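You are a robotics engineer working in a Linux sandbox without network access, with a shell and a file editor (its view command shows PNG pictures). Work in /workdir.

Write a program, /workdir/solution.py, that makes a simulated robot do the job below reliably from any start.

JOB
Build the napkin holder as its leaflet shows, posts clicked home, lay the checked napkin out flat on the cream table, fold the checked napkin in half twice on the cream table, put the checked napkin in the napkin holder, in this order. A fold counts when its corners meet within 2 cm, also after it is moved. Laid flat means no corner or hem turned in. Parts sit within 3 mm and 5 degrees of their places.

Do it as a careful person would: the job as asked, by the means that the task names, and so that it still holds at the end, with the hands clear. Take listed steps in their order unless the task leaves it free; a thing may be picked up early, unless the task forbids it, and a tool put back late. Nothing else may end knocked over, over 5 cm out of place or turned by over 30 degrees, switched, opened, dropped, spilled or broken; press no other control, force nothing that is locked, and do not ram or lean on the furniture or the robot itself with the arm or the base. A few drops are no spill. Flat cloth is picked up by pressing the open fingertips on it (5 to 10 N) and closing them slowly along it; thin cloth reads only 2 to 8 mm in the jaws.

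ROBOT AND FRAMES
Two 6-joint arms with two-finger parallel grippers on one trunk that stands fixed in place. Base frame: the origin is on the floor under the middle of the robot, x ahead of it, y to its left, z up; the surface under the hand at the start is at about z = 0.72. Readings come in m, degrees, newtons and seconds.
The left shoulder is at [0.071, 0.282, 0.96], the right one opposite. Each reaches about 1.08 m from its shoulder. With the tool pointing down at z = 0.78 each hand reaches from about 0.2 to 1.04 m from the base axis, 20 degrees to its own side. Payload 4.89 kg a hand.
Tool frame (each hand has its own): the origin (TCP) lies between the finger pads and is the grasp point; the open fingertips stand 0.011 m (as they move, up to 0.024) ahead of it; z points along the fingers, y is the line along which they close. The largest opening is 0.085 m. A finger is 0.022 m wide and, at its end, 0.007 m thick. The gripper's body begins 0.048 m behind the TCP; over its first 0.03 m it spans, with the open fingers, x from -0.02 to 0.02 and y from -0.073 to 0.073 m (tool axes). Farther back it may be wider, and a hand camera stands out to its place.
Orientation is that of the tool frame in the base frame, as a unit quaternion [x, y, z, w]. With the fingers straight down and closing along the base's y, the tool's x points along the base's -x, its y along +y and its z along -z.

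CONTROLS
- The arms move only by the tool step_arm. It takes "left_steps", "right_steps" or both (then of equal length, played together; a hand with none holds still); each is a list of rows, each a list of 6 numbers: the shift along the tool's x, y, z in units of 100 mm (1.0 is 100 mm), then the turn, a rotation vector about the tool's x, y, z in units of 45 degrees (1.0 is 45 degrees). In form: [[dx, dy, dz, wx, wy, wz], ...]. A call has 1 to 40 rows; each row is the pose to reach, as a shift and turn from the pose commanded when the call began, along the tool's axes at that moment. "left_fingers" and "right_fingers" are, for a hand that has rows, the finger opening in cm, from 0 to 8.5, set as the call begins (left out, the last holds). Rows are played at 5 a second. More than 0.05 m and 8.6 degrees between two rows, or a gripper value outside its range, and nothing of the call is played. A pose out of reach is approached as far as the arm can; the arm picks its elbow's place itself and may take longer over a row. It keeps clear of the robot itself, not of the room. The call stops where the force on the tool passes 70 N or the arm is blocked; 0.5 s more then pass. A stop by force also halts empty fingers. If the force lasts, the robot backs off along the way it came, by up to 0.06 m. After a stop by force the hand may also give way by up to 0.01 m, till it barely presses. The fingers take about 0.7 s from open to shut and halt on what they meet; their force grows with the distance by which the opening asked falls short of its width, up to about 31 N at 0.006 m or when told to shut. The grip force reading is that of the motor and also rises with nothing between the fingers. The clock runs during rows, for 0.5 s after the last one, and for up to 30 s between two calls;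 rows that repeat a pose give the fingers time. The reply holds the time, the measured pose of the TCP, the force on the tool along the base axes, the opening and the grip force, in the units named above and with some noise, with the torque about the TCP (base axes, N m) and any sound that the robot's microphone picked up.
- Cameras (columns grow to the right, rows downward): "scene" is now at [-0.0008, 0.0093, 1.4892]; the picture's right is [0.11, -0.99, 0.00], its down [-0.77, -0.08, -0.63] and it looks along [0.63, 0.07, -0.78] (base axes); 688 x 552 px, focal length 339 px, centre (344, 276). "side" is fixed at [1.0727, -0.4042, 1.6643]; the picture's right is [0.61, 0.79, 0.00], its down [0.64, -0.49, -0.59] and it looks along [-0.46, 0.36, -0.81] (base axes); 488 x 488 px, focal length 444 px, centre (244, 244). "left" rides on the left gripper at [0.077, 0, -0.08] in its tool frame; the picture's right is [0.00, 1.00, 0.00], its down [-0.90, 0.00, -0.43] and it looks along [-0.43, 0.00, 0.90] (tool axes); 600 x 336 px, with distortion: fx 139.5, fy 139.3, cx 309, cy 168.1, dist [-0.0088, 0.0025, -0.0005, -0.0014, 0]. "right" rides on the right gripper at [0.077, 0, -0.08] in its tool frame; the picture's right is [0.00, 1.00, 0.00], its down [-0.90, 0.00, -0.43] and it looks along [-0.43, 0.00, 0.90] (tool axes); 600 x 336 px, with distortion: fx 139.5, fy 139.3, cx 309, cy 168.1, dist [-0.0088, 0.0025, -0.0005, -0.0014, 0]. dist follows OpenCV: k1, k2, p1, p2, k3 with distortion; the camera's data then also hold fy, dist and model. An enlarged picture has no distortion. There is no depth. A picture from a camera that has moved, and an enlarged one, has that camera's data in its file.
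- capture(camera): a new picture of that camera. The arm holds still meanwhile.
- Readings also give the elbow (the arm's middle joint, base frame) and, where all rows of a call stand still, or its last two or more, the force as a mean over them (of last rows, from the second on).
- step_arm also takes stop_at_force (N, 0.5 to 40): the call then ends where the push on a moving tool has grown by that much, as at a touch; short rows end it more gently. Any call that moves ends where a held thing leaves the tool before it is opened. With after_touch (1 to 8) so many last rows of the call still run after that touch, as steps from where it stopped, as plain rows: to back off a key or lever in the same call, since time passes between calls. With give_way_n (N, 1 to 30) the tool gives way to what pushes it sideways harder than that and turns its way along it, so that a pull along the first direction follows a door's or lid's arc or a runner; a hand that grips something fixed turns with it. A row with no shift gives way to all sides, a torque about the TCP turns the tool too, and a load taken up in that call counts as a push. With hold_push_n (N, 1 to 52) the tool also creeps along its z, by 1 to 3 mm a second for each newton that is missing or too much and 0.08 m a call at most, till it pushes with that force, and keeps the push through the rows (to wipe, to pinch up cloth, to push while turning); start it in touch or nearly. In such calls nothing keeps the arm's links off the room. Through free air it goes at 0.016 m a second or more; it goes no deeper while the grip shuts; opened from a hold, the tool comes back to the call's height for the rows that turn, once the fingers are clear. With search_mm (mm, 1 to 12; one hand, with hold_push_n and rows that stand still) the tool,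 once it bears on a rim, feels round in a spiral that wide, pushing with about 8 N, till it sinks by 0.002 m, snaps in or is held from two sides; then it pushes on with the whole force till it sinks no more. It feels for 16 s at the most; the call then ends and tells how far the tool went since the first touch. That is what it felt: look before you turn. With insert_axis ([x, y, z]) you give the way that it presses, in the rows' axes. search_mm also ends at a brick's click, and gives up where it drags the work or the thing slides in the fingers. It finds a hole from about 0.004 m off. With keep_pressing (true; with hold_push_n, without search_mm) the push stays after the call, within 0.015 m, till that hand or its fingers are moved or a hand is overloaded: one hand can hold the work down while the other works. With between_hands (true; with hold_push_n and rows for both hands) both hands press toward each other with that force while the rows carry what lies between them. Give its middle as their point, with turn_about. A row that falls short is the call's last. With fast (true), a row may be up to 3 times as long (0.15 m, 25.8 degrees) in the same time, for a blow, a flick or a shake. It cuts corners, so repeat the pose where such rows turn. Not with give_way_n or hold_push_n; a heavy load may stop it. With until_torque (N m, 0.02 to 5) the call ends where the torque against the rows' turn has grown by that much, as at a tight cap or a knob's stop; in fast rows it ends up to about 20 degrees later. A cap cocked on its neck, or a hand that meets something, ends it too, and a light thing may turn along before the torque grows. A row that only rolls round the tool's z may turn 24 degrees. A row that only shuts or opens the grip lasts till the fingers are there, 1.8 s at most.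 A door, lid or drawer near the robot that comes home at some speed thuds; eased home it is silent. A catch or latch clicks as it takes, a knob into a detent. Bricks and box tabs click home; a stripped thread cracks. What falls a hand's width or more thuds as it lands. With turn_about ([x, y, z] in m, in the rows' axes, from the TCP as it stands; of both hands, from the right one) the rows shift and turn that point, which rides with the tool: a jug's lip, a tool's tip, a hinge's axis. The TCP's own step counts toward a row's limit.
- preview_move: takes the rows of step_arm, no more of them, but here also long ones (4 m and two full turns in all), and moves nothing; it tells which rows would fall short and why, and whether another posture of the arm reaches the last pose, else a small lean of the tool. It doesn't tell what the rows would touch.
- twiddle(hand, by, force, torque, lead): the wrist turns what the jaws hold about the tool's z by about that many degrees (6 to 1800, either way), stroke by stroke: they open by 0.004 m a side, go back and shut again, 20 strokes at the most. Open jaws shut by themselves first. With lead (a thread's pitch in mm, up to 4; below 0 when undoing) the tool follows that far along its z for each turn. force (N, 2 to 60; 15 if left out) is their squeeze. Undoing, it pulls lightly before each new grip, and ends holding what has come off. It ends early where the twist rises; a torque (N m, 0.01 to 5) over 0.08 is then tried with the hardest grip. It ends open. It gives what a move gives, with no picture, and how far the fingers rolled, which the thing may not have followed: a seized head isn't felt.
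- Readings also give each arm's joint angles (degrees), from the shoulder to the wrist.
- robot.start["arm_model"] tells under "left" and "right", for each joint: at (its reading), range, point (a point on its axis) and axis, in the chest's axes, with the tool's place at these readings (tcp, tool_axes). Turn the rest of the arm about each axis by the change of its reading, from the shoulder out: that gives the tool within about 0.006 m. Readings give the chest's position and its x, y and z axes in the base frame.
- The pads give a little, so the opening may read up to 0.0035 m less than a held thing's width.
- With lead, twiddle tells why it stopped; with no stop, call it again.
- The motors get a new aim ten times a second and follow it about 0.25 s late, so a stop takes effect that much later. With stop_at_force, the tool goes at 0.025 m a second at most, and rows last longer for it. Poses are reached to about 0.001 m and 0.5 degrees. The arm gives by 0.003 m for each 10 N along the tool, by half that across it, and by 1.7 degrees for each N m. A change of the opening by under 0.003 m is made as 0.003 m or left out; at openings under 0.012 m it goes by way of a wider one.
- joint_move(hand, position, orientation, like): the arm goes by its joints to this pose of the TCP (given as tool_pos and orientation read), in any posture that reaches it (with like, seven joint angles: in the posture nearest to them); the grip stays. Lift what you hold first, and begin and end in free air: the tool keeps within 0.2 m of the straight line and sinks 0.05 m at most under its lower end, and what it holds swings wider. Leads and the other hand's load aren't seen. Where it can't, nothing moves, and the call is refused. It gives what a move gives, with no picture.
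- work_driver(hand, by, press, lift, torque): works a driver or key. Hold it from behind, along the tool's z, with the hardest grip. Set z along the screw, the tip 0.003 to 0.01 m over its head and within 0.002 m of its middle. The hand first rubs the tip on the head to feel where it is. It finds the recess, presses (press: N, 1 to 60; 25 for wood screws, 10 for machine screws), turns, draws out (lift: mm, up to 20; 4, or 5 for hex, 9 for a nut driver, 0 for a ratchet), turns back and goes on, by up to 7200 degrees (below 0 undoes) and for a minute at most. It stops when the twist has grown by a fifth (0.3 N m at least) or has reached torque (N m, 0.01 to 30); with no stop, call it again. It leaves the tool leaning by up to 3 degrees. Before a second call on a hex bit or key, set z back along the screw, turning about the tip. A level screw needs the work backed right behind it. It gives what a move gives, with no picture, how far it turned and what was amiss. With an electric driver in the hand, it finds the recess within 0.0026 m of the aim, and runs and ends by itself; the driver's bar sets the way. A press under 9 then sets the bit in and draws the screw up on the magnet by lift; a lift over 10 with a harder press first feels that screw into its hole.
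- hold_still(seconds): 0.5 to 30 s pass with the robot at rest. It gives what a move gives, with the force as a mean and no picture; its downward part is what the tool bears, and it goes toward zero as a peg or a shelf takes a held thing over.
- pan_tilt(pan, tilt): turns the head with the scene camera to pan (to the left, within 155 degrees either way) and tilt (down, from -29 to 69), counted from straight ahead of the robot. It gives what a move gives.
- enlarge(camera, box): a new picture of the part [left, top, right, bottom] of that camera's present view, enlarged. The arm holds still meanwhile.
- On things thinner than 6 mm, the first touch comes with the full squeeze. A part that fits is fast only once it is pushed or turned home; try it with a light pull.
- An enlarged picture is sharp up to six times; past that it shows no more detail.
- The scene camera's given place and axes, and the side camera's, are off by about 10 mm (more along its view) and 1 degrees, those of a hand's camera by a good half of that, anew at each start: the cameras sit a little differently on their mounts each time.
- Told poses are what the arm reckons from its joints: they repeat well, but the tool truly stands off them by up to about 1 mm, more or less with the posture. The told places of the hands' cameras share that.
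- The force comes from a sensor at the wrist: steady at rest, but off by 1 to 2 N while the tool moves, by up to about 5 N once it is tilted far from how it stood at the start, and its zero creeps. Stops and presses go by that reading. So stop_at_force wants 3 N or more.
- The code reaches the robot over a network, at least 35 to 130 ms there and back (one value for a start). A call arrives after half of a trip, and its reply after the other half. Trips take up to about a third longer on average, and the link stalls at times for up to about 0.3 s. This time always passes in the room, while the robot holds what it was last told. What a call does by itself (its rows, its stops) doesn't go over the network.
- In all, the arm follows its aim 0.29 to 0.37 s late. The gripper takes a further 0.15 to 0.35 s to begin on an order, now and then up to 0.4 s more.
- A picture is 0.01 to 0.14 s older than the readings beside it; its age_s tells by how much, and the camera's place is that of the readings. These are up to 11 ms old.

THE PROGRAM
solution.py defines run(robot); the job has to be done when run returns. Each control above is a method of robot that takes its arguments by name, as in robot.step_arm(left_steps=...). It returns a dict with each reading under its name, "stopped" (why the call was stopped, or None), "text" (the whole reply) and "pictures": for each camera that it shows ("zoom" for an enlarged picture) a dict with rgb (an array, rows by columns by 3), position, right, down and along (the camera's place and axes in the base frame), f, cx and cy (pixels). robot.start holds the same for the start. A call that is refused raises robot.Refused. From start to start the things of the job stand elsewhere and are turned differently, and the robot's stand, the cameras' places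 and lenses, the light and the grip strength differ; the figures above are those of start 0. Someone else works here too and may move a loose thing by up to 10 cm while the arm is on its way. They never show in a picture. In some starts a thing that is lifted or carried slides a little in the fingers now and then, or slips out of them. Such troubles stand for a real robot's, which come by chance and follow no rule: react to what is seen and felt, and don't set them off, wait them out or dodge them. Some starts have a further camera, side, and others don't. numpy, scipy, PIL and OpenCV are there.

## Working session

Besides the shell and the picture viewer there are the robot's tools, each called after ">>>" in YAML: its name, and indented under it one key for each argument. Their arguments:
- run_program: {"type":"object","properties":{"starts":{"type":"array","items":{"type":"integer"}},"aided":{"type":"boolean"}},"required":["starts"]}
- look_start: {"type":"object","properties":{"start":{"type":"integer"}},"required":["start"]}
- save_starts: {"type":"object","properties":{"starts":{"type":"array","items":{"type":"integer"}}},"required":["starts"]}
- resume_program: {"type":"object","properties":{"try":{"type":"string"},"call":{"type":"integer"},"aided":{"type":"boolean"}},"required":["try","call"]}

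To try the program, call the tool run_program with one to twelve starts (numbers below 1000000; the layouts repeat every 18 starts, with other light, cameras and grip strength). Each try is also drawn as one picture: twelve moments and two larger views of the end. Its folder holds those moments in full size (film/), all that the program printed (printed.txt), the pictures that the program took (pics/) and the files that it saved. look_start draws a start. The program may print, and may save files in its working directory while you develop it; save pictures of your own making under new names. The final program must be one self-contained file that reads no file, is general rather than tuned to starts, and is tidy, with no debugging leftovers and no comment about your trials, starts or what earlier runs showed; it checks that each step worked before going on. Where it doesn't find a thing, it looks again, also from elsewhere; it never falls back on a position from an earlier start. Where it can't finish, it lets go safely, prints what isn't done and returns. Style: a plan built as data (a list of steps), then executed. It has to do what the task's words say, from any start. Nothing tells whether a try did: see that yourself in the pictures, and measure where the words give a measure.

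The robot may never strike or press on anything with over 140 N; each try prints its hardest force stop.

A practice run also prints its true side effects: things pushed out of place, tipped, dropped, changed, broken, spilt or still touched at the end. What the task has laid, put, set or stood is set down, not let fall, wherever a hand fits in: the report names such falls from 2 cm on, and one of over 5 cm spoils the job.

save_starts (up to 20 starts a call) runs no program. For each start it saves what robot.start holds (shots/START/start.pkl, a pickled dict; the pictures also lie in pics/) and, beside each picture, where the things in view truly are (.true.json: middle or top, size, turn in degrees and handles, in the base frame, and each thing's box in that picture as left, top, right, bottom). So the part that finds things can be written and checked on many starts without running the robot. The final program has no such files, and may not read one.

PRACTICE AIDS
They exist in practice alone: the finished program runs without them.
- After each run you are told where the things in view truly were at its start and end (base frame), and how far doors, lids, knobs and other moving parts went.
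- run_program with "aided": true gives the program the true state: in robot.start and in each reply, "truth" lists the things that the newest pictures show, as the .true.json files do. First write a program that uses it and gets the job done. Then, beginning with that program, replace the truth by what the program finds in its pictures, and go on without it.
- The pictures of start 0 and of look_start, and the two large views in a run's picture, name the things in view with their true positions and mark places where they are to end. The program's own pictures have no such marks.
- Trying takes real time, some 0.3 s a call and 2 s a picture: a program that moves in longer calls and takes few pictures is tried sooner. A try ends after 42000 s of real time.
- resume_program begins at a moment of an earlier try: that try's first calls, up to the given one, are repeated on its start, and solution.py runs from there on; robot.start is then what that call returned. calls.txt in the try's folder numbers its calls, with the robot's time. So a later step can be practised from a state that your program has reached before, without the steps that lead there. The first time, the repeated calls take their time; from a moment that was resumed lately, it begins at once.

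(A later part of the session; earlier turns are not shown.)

View /workdir/tmp/out.png

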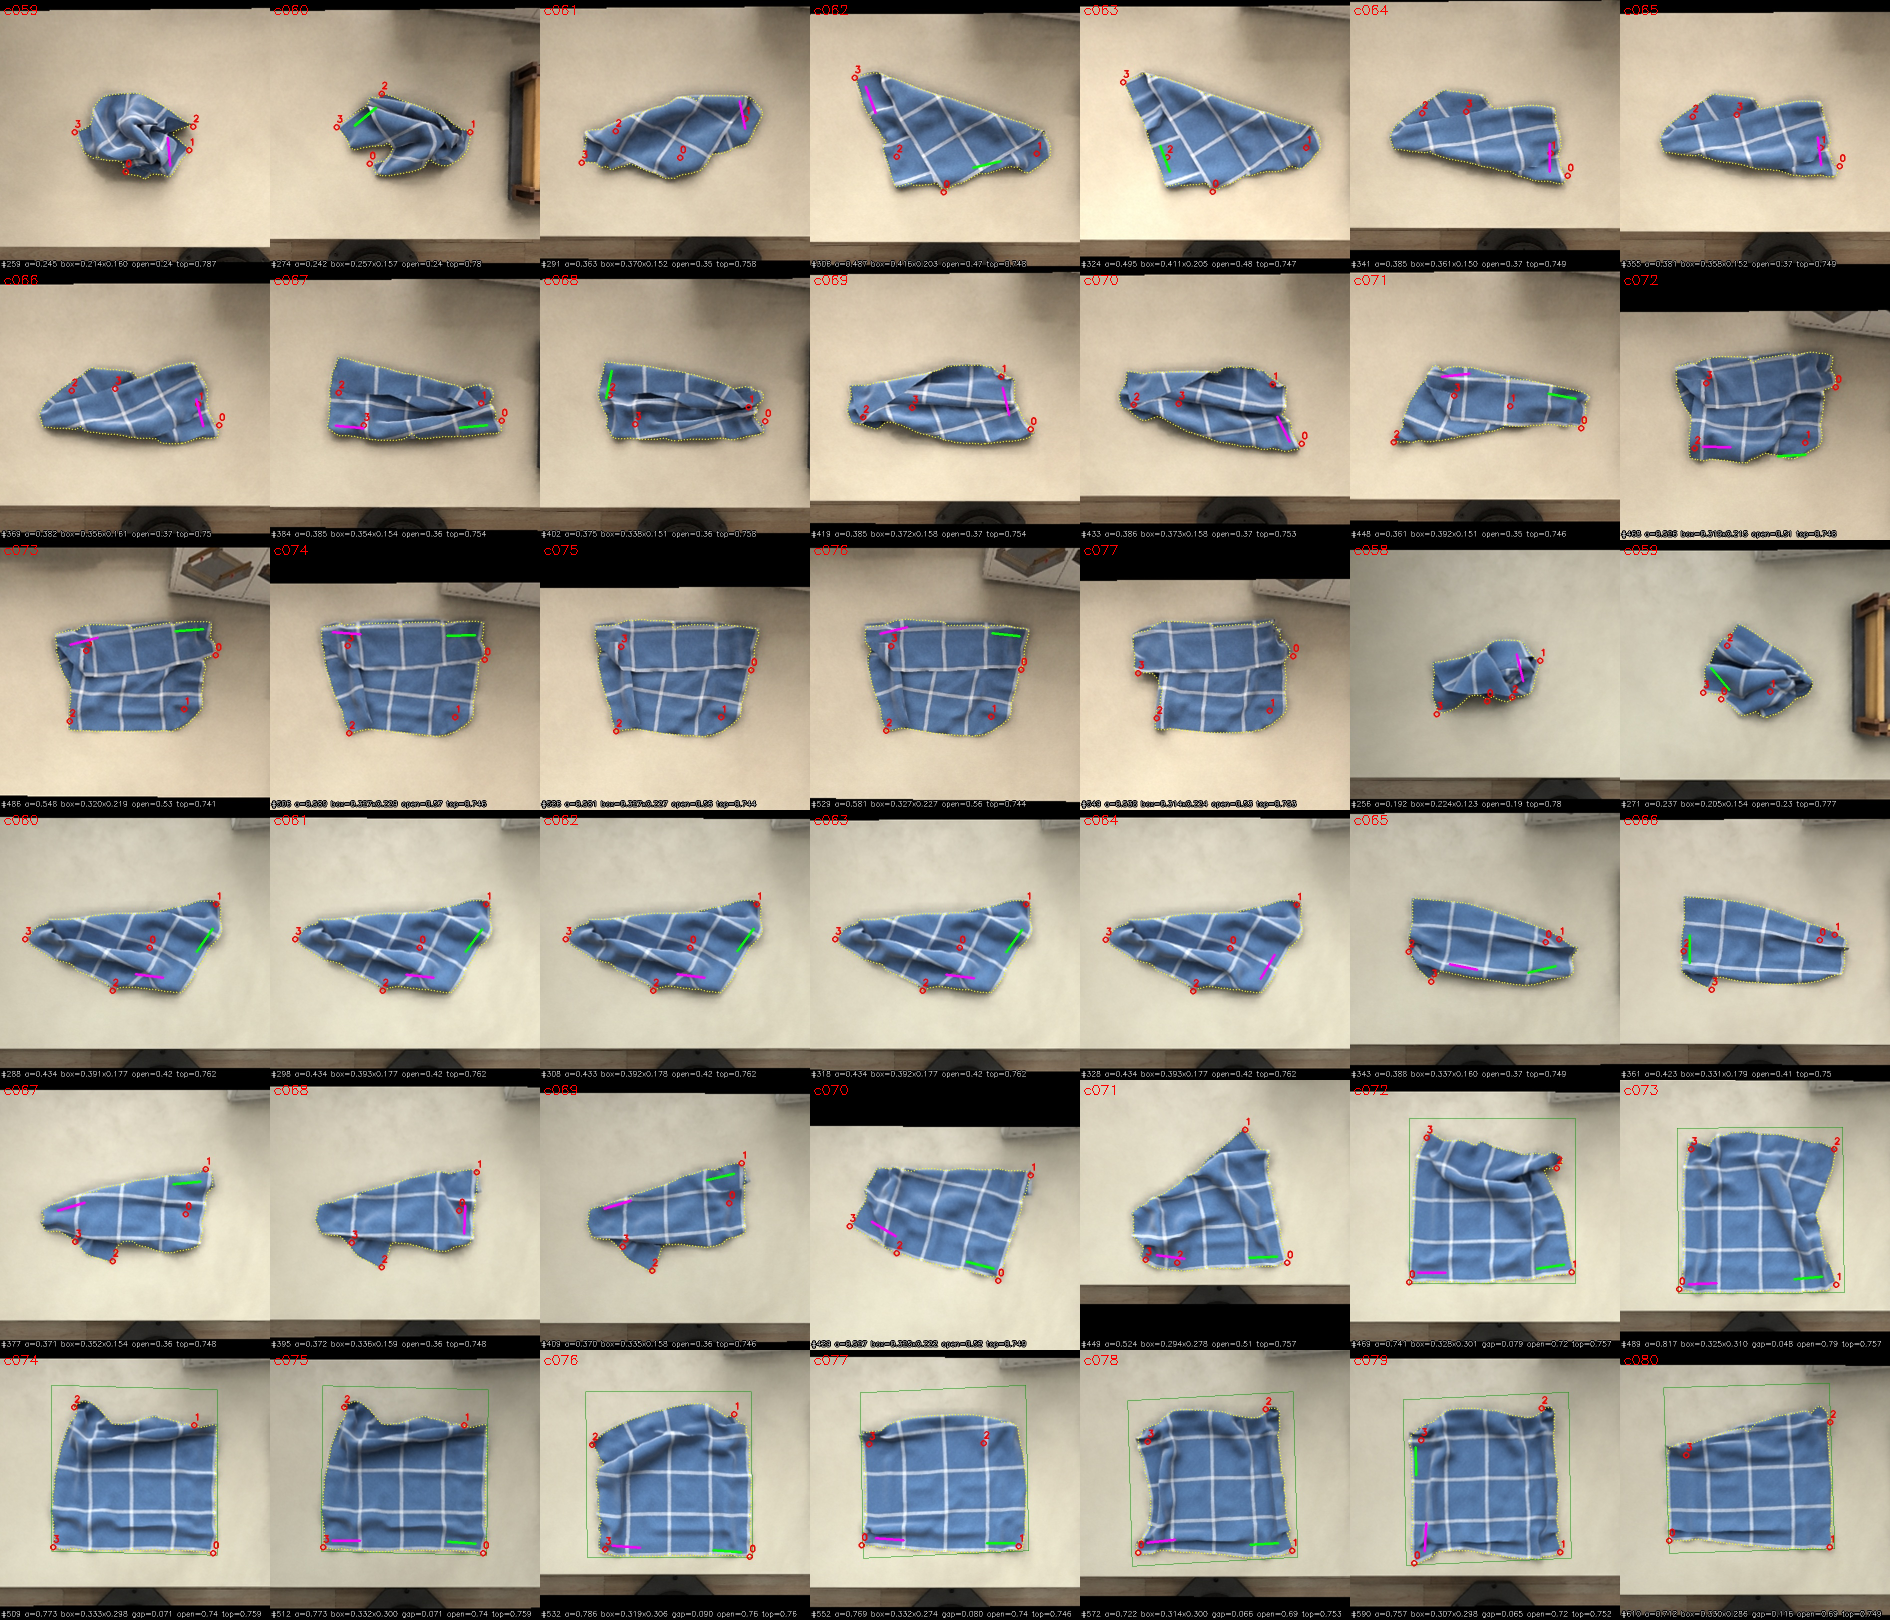

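```bash
cd /workdir && ls && wc -l src/*.py
```

```text
cl.py
ds.py
last.sh
lg.py
lib.py
mk.py
mkdev.sh
mock.py
mont.py
pics
runs
shots
show.sh
solution.py
src
start0
t1.py
t2.py
t3.py
t4.py
t5.py
t6.py
t7.py
t8.py
t9.py
tmp
   263 src/bench.py
   408 src/build.py
    74 src/cl0.py
    52 src/cl1.py
   542 src/cloth.py
   230 src/core.py
    50 src/d1.py
    98 src/dev.py
    82 src/dev0.py
    21 src/e1.py
    24 src/e10.py
    18 src/e11.py
    19 src/e12.py
    40 src/e13.py
    37 src/e14.py
    27 src/e15.py
    42 src/e16.py
    38 src/e17.py
    42 src/e18.py
    31 src/e19.py
    16 src/e2.py
    48 src/e20.py
    16 src/e21.py
    79 src/e22.py
     5 src/e23.py
    59 src/e24.py
    98 src/e25.py
   102 src/e26.py
    12 src/e27.py
    80 src/e28.py
     8 src/e29.py
    26 src/e3.py
    17 src/e4.py
    19 src/e5.py
    14 src/e6.py
    36 src/e7.py
    35 src/e8.py
    17 src/e9.py
    72 src/eye.py
    92 src/face.py
   158 src/find.py
   154 src/fit.py
   220 src/flat.py
   214 src/fold.py
   250 src/hands.py
    14 src/m1.py
    14 src/m2.py
    66 src/main.py
   165 src/outline.py
    75 src/page.py
    74 src/room.py
    34 src/rs.py
  4427 total
```

```bash
cd /workdir && cat src/hands.py
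```

```text
# ---------------------------------------------------------------- hands on cloth

AHEAD, LEFT = vec(1, 0, 0), vec(0, 1, 0)
SIDES = {"left": 1, "right": -1}
PUSH = 6


def look_down(bench, middle, distance, half=None):
    """A picture from as straight above the place as either hand's camera can get."""
    options, blocks = [], bench.blocks()
    for hand, yaw, lean in itertools.product(HANDS, (0, 90, -90, 170, -170), range(0, 60, 10)):
        root = bench.rig.arms[hand].root
        axes = turn(direction(heading(middle - root) - 90), lean) @ facing(yaw)
        tool = bench.eyes[hand].aim(middle, distance, axes, 0.07)
        if bench.room(hand, tool, 0.085, blocks) > 0.02:
            options.append((lean + abs(yaw) / 40 + 3 * norm(middle - root), hand, tool))
    if not options:
        raise Trouble("no camera gets over that place")
    _, hand, tool = min(options, key=lambda option: option[0])
    bench.take_over(hand)
    bench.travel(hand, tool, fingers=0.085)
    return bench.eyes[hand].look(None if half is None else area(middle, half, 0))


def on_holder(bench, points, margin):
    return np.abs(apply(np.linalg.inv(bench.holder), points)[..., :2]).max(-1) < SLAB.half[0] + margin


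def see_napkin(bench):
    """The napkin's outline on the table; where it is not all in view, the camera follows it or searches."""
    places = [bench.spot + LEFT * y for y in (0, 0.3, -0.3, -0.6)]
    middle, distance = bench.napkin if bench.napkin is not None else places[1], 0.46

    def allowed(points):
        hidden = (points[..., 0] > bench.back + 0.01) & (points[..., 1] < bench.back_end - 0.03)
        return (inside(bench.table, points) > -0.02) & ~on_holder(bench, points, 0.005) & ~hidden

    for _ in range(6):
        view = look_down(bench, middle, distance, 0.55 * distance)
        napkin, whole = trace(view, middle, allowed)
        dbg_cloth(bench, view, napkin, whole)
        if whole and norm(napkin.middle - middle) < 0.12:
            bench.napkin = at_height(napkin.middle, TABLE)
            return napkin
        if napkin is None and not places:
            break
        middle = places.pop(0) if napkin is None else at_height(napkin.middle, TABLE)
        distance = min(distance + 0.04, 0.56)
    raise Trouble("the napkin does not show on the table")


def touching(point, axes, opening=0.0):
    """The tool pose whose fingertips stand over the point, with their lowest edge at its height."""
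    drop = 0.011 * abs(axes[2, 0]) + (opening / 2 + 0.007) * abs(axes[2, 1])
    return pose(point + UP * drop - axes[:, 2] * tip_reach(opening), axes)


def leaning(way, degrees):
    """The turn that swings the fingertips back against that way."""
    return turn(direction(heading(way) + 90), degrees)


def fingertips(bench, hand):
    return apply(bench.rig.tool(hand), UP * tip_reach(bench.rig.opening(hand)))


def reaching(bench, hand, point, axes, opening=0.0, most=60):
    """Like touching, with the tool swung out of these axes as little as the arm needs, by `most` degrees at most."""
    arm, tools = bench.rig.arms[hand], []
    pivot = direction(heading(point - arm.root) - 90)
    for swing in (swing for swing in (0, 10, -10, 20, -20, 30, 40, 50, 60) if swing <= most):
        tools.append(touching(point, turn(pivot, swing) @ axes, opening))
        if arm.margin(tools[-1]) > 10:
            return tools[-1]
    return max(tools, key=arm.margin)


def contacts(bench, hand, point, across, opening):
    """The poses, cheapest first with their cost, that put both fingertips on the table about the point, to close
    along `across`."""
    found, arm, blocks = [], bench.rig.arms[hand], bench.blocks()[1:]
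    for side, tilt in itertools.product((90, -90), (0, 8, -8, 15, -15, 28, -28, 40, -40)):
        axes = facing(heading(across) + side, tilt)
        tool = touching(at_height(point - axes[:, 0] * 0.011 * np.sign(tilt), TABLE), axes, opening)
        if all(bench.room(hand, shifted(tool, shift), 0.06, blocks) > 0 for shift in (across * 0.03, -across * 0.03, UP * 0.1)):
            found.append((abs(tilt) / 20 + (arm.yaw(tool) / 250) ** 2 + max(0, 12 - arm.margin(tool)) / 8, tool))
    return sorted(found, key=lambda contact: contact[0])


def apart(bench, tools):
    """The least distance between the two hands and arms in these poses."""
    balls, own = [], hand_balls(0.06)
    for hand, tool in tools.items():
        joints = bench.rig.arms[hand].solve(tool)[1]
        links = np.linspace(joints[:-1], joints[1:], 5).reshape(-1, 3)
        balls.append(np.r_[np.c_[apply(tool, own[:, :3]), own[:, 3]], np.c_[links, np.full(len(links), 0.062)]])
    first, second = balls[0][:, None], balls[1]
    return (np.linalg.norm((first - second)[..., :3], axis=2) - (first + second)[..., 3]).min()


def passes(bench, start, stops, blocks):
    """Can the hands go on from the start through the stops, each a pose by hand, without winding a wrist round?"""
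    arms, legs = bench.rig.arms, []
    for stop in stops:
        for hand, tool in stop.items():
            if arms[hand].margin(tool) < 6 or abs(arms[hand].yaw(tool) - arms[hand].yaw(start[hand])) > 100:
                return False
            if bench.room(hand, tool, 0.02, blocks[1:] if apply(tool, UP * TIP)[2] < TABLE + 0.02 else blocks) < 0.001:
                return False
            legs.append((hand, start[hand], tool))
        if len(stop) == 2 and apart(bench, stop) < 0.004:
            return False
        start = stop
    return all(bench.room(hand, arms[hand].line(begin, end)[0](0.5), 0.02, blocks[1:]) > 0 for hand, begin, end in legs)


def both_contacts(bench, options, drags, count=4):
    """The cheapest pairs of the two hands' contacts, as (cost, tools), in which they stay apart while they shut."""
    found = {}
    for left, right in sorted(itertools.product(*(contact[:14] for contact in options)), key=lambda pair: pair[0][0] + pair[1][0]):
        tools = dict(zip(HANDS, (left[1], right[1])))
        sides = tuple(tool[:3, 1] @ contact[0][1][:3, 1] > 0 for tool, contact in zip(tools.values(), options))
        if sides not in found and all(apart(bench, {hand: shifted(tools[hand], drag * share) for hand, drag in zip(HANDS, drags)}) > 0.012
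                                      for share in (1, 0)):
            found[sides] = left[0] + right[0], tools
    return list(found.values())[:count]


def held_line(tools):
    """The middle, on the table, between the shut fingertips, and the way from there to those of the first hand."""
    tips = [at_height(apply(tool, UP * TIP), TABLE) for tool in tools.values()]
    return (tips[0] + tips[-1]) / 2, (tips[0] - tips[-1]) / 2


def swung(bench, tools, place, spin, way, lean, spread=0.0):
    """The hands moved as one to that place: turned about the vertical by `spin`, leaned, and each by `spread` farther
    from the other."""
    half = held_line(tools)[1]
    half = turn(UP, spin) @ (half + unit(half) * spread)
    return {hand: reaching(bench, hand, place + half * SIDES[hand], leaning(way, lean) @ turn(UP, spin) @ tool[:3, :3], most=20)
            for hand, tool in tools.items()}


def hover(bench, tools, opening):
    """Bring one hand or both to 0.1 m over these poses; two hands come in together, each from its own side."""
    rig, blocks = bench.rig, bench.blocks()
    above = {hand: shifted(tool, UP * 0.1) for hand, tool in tools.items()}
    if len(tools) == 1:
        bench.take_over(*tools)
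        return bench.travel(*next(iter(above.items())), fingers=opening)
    for hand in sorted(HANDS, key=lambda hand: abs(rig.place(hand)[1])):
        aside = (shifted(above[hand], (LEFT * SIDES[hand] + UP / 3) * y) for y in (0.12, 0.08, 0.04))
        bench.travel(hand, next((tool for tool in aside if bench.room(hand, tool, opening, blocks) > 0.005), above[hand]), fingers=opening)
    glide(bench, [above], 0.15)


def check_unmoved(bench, hand, napkin):
    """Make sure, from close by, that the napkin still lies as it was seen."""
    view, rim = bench.eyes[hand].look(napkin.rim), napkin.rim[::5]
    rim = rim[np.linalg.norm(rim - fingertips(bench, hand), axis=1) < 0.22]
    inward = np.array([unit(napkin.middle - point) for point in rim])
    within, beyond = blueness(view, rim + inward * 0.018), blueness(view, rim - inward * 0.022)
    wrong = np.sum(within < 0.1) + np.sum(beyond > 0.35)
    note('unmoved', wrong, np.isfinite(within).sum())
    if wrong > 0.25 * np.isfinite(within).sum() + 2:
        raise Trouble("the napkin is no longer where it was")


def press_on(bench, tools, push):
    """Lower the fingertips from above these poses till they press on the cloth."""
    rig = bench.rig
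    rig.follow({hand: [shifted(tool, UP * 0.025)] for hand, tool in tools.items()}, speed=0.12)
    rig.follow({hand: [shifted(tool, UP * 0.002)] for hand, tool in tools.items()}, speed=0.025, stop_at_force=6)
    rig.stay(list(tools), 4, hold_push_n=push)


def holding(bench, hand):
    return 0.0007 < bench.rig.opening(hand) < 0.018


def pinch(bench, tools, drags, push=PUSH):
    """Pinch the cloth up; while it shuts, each hand moves by its drag."""
    rig = bench.rig
    press_on(bench, tools, push)
    longest = max(norm(drag) for drag in drags.values())
    rig.follow({hand: [shifted(rig.tool(hand), drags[hand])] for hand in tools}, speed=max(longest / 4, 0.001),
               rest=1 if longest else 4, fingers=0.008, hold_push_n=push)
    # The fingers shut tight only once they no longer bear hard on the table.
    rig.follow({hand: [shifted(rig.tool(hand), UP * 0.00065 * max(rig.force(hand)[2] - 1.5, push - 2))] for hand in tools}, rest=4, fingers=0)
    note('pinch', [(rig.opening(hand), rig.state[hand + '_gripper_force']) for hand in tools])
    if not all(holding(bench, hand) for hand in tools):
        raise Trouble("the fingers did not catch the cloth")


def release(bench, opening, stops):
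    """Open the fingers and draw them off the cloth through the stops."""
    bench.rig.stay(list(stops[0]), 4, fingers=opening)
    bench.rig.follow({hand: [stop[hand] for stop in stops] for hand in stops[0]}, speed=0.1)


def glide(bench, stops, speed, **options):
    """Move through the stops, each a tool pose by hand, and make sure that the hands arrive."""
    reply = bench.rig.follow({hand: [stop[hand] for stop in stops] for hand in stops[0]}, speed=speed, **options)
    if reply["stopped"] or any(norm(bench.rig.place(hand) - tool[:3, 3]) > 0.01 for hand, tool in stops[-1].items()):
        raise Trouble(f"the hands did not get there: {reply['stopped']}")


def carry(bench, stops, speed):
    """Move the cloth through the stops."""
    glide(bench, stops, speed)
    if not all(holding(bench, hand) for hand in stops[0]):
        raise Trouble("the cloth has slipped from the fingers")


def present(bench, hands):
    return {hand: bench.rig.tool(hand) for hand in hands}


def draw_taut(bench, most):
    """Move the hands apart, each by `most` at most, till the cloth pulls; tells how far each is to stay out."""
    before = held_line(present(bench, HANDS))[1]
    bench.rig.follow({hand: [shifted(bench.rig.tool(hand), unit(before) * side * most)] for hand, side in SIDES.items()},
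                     speed=0.025, stop_at_force=3)
    after = held_line(present(bench, HANDS))[1]
    note('span', round(2 * norm(before), 3), round(2 * norm(after), 3))
    return max(0.0, norm(after) - norm(before) - 0.003)


def free_hands(bench):
    """Lay whatever cloth the hands still hold on the free spot, let go and draw the hands back."""
    rig = bench.rig
    hands = [hand for hand in HANDS if holding(bench, hand)]
    if hands and max(fingertips(bench, hand)[2] for hand in hands) < TABLE + 0.07:
        rig.stay(hands, 4, fingers=0.025)
        hands = []
    if hands:
        tools = present(bench, hands)
        middle, half = held_line(tools)
        height = max(fingertips(bench, hand)[2] for hand in hands) - TABLE + 0.05
        for place in (middle + UP * height, bench.spot + UP * height, bench.spot + UP * 0.03):
            rig.follow({hand: [reaching(bench, hand, place + half * SIDES[hand], facing(rig.arms[hand].yaw(tool)))]
                        for hand, tool in tools.items()}, speed=0.15)
        release(bench, 0.06, [{hand: shifted(rig.tool(hand), UP * 0.12) for hand in hands}])
        bench.napkin, bench.trail = bench.spot, None
    for hand in sorted(HANDS, key=lambda hand: rig.place(hand)[0]):
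        if rig.place(hand)[2] < TABLE + 0.15:
            rig.nudge(hand, UP * 0.04 - rig.tool(hand)[:3, 2] * 0.04, speed=0.1)
        bench.park(hand)
```

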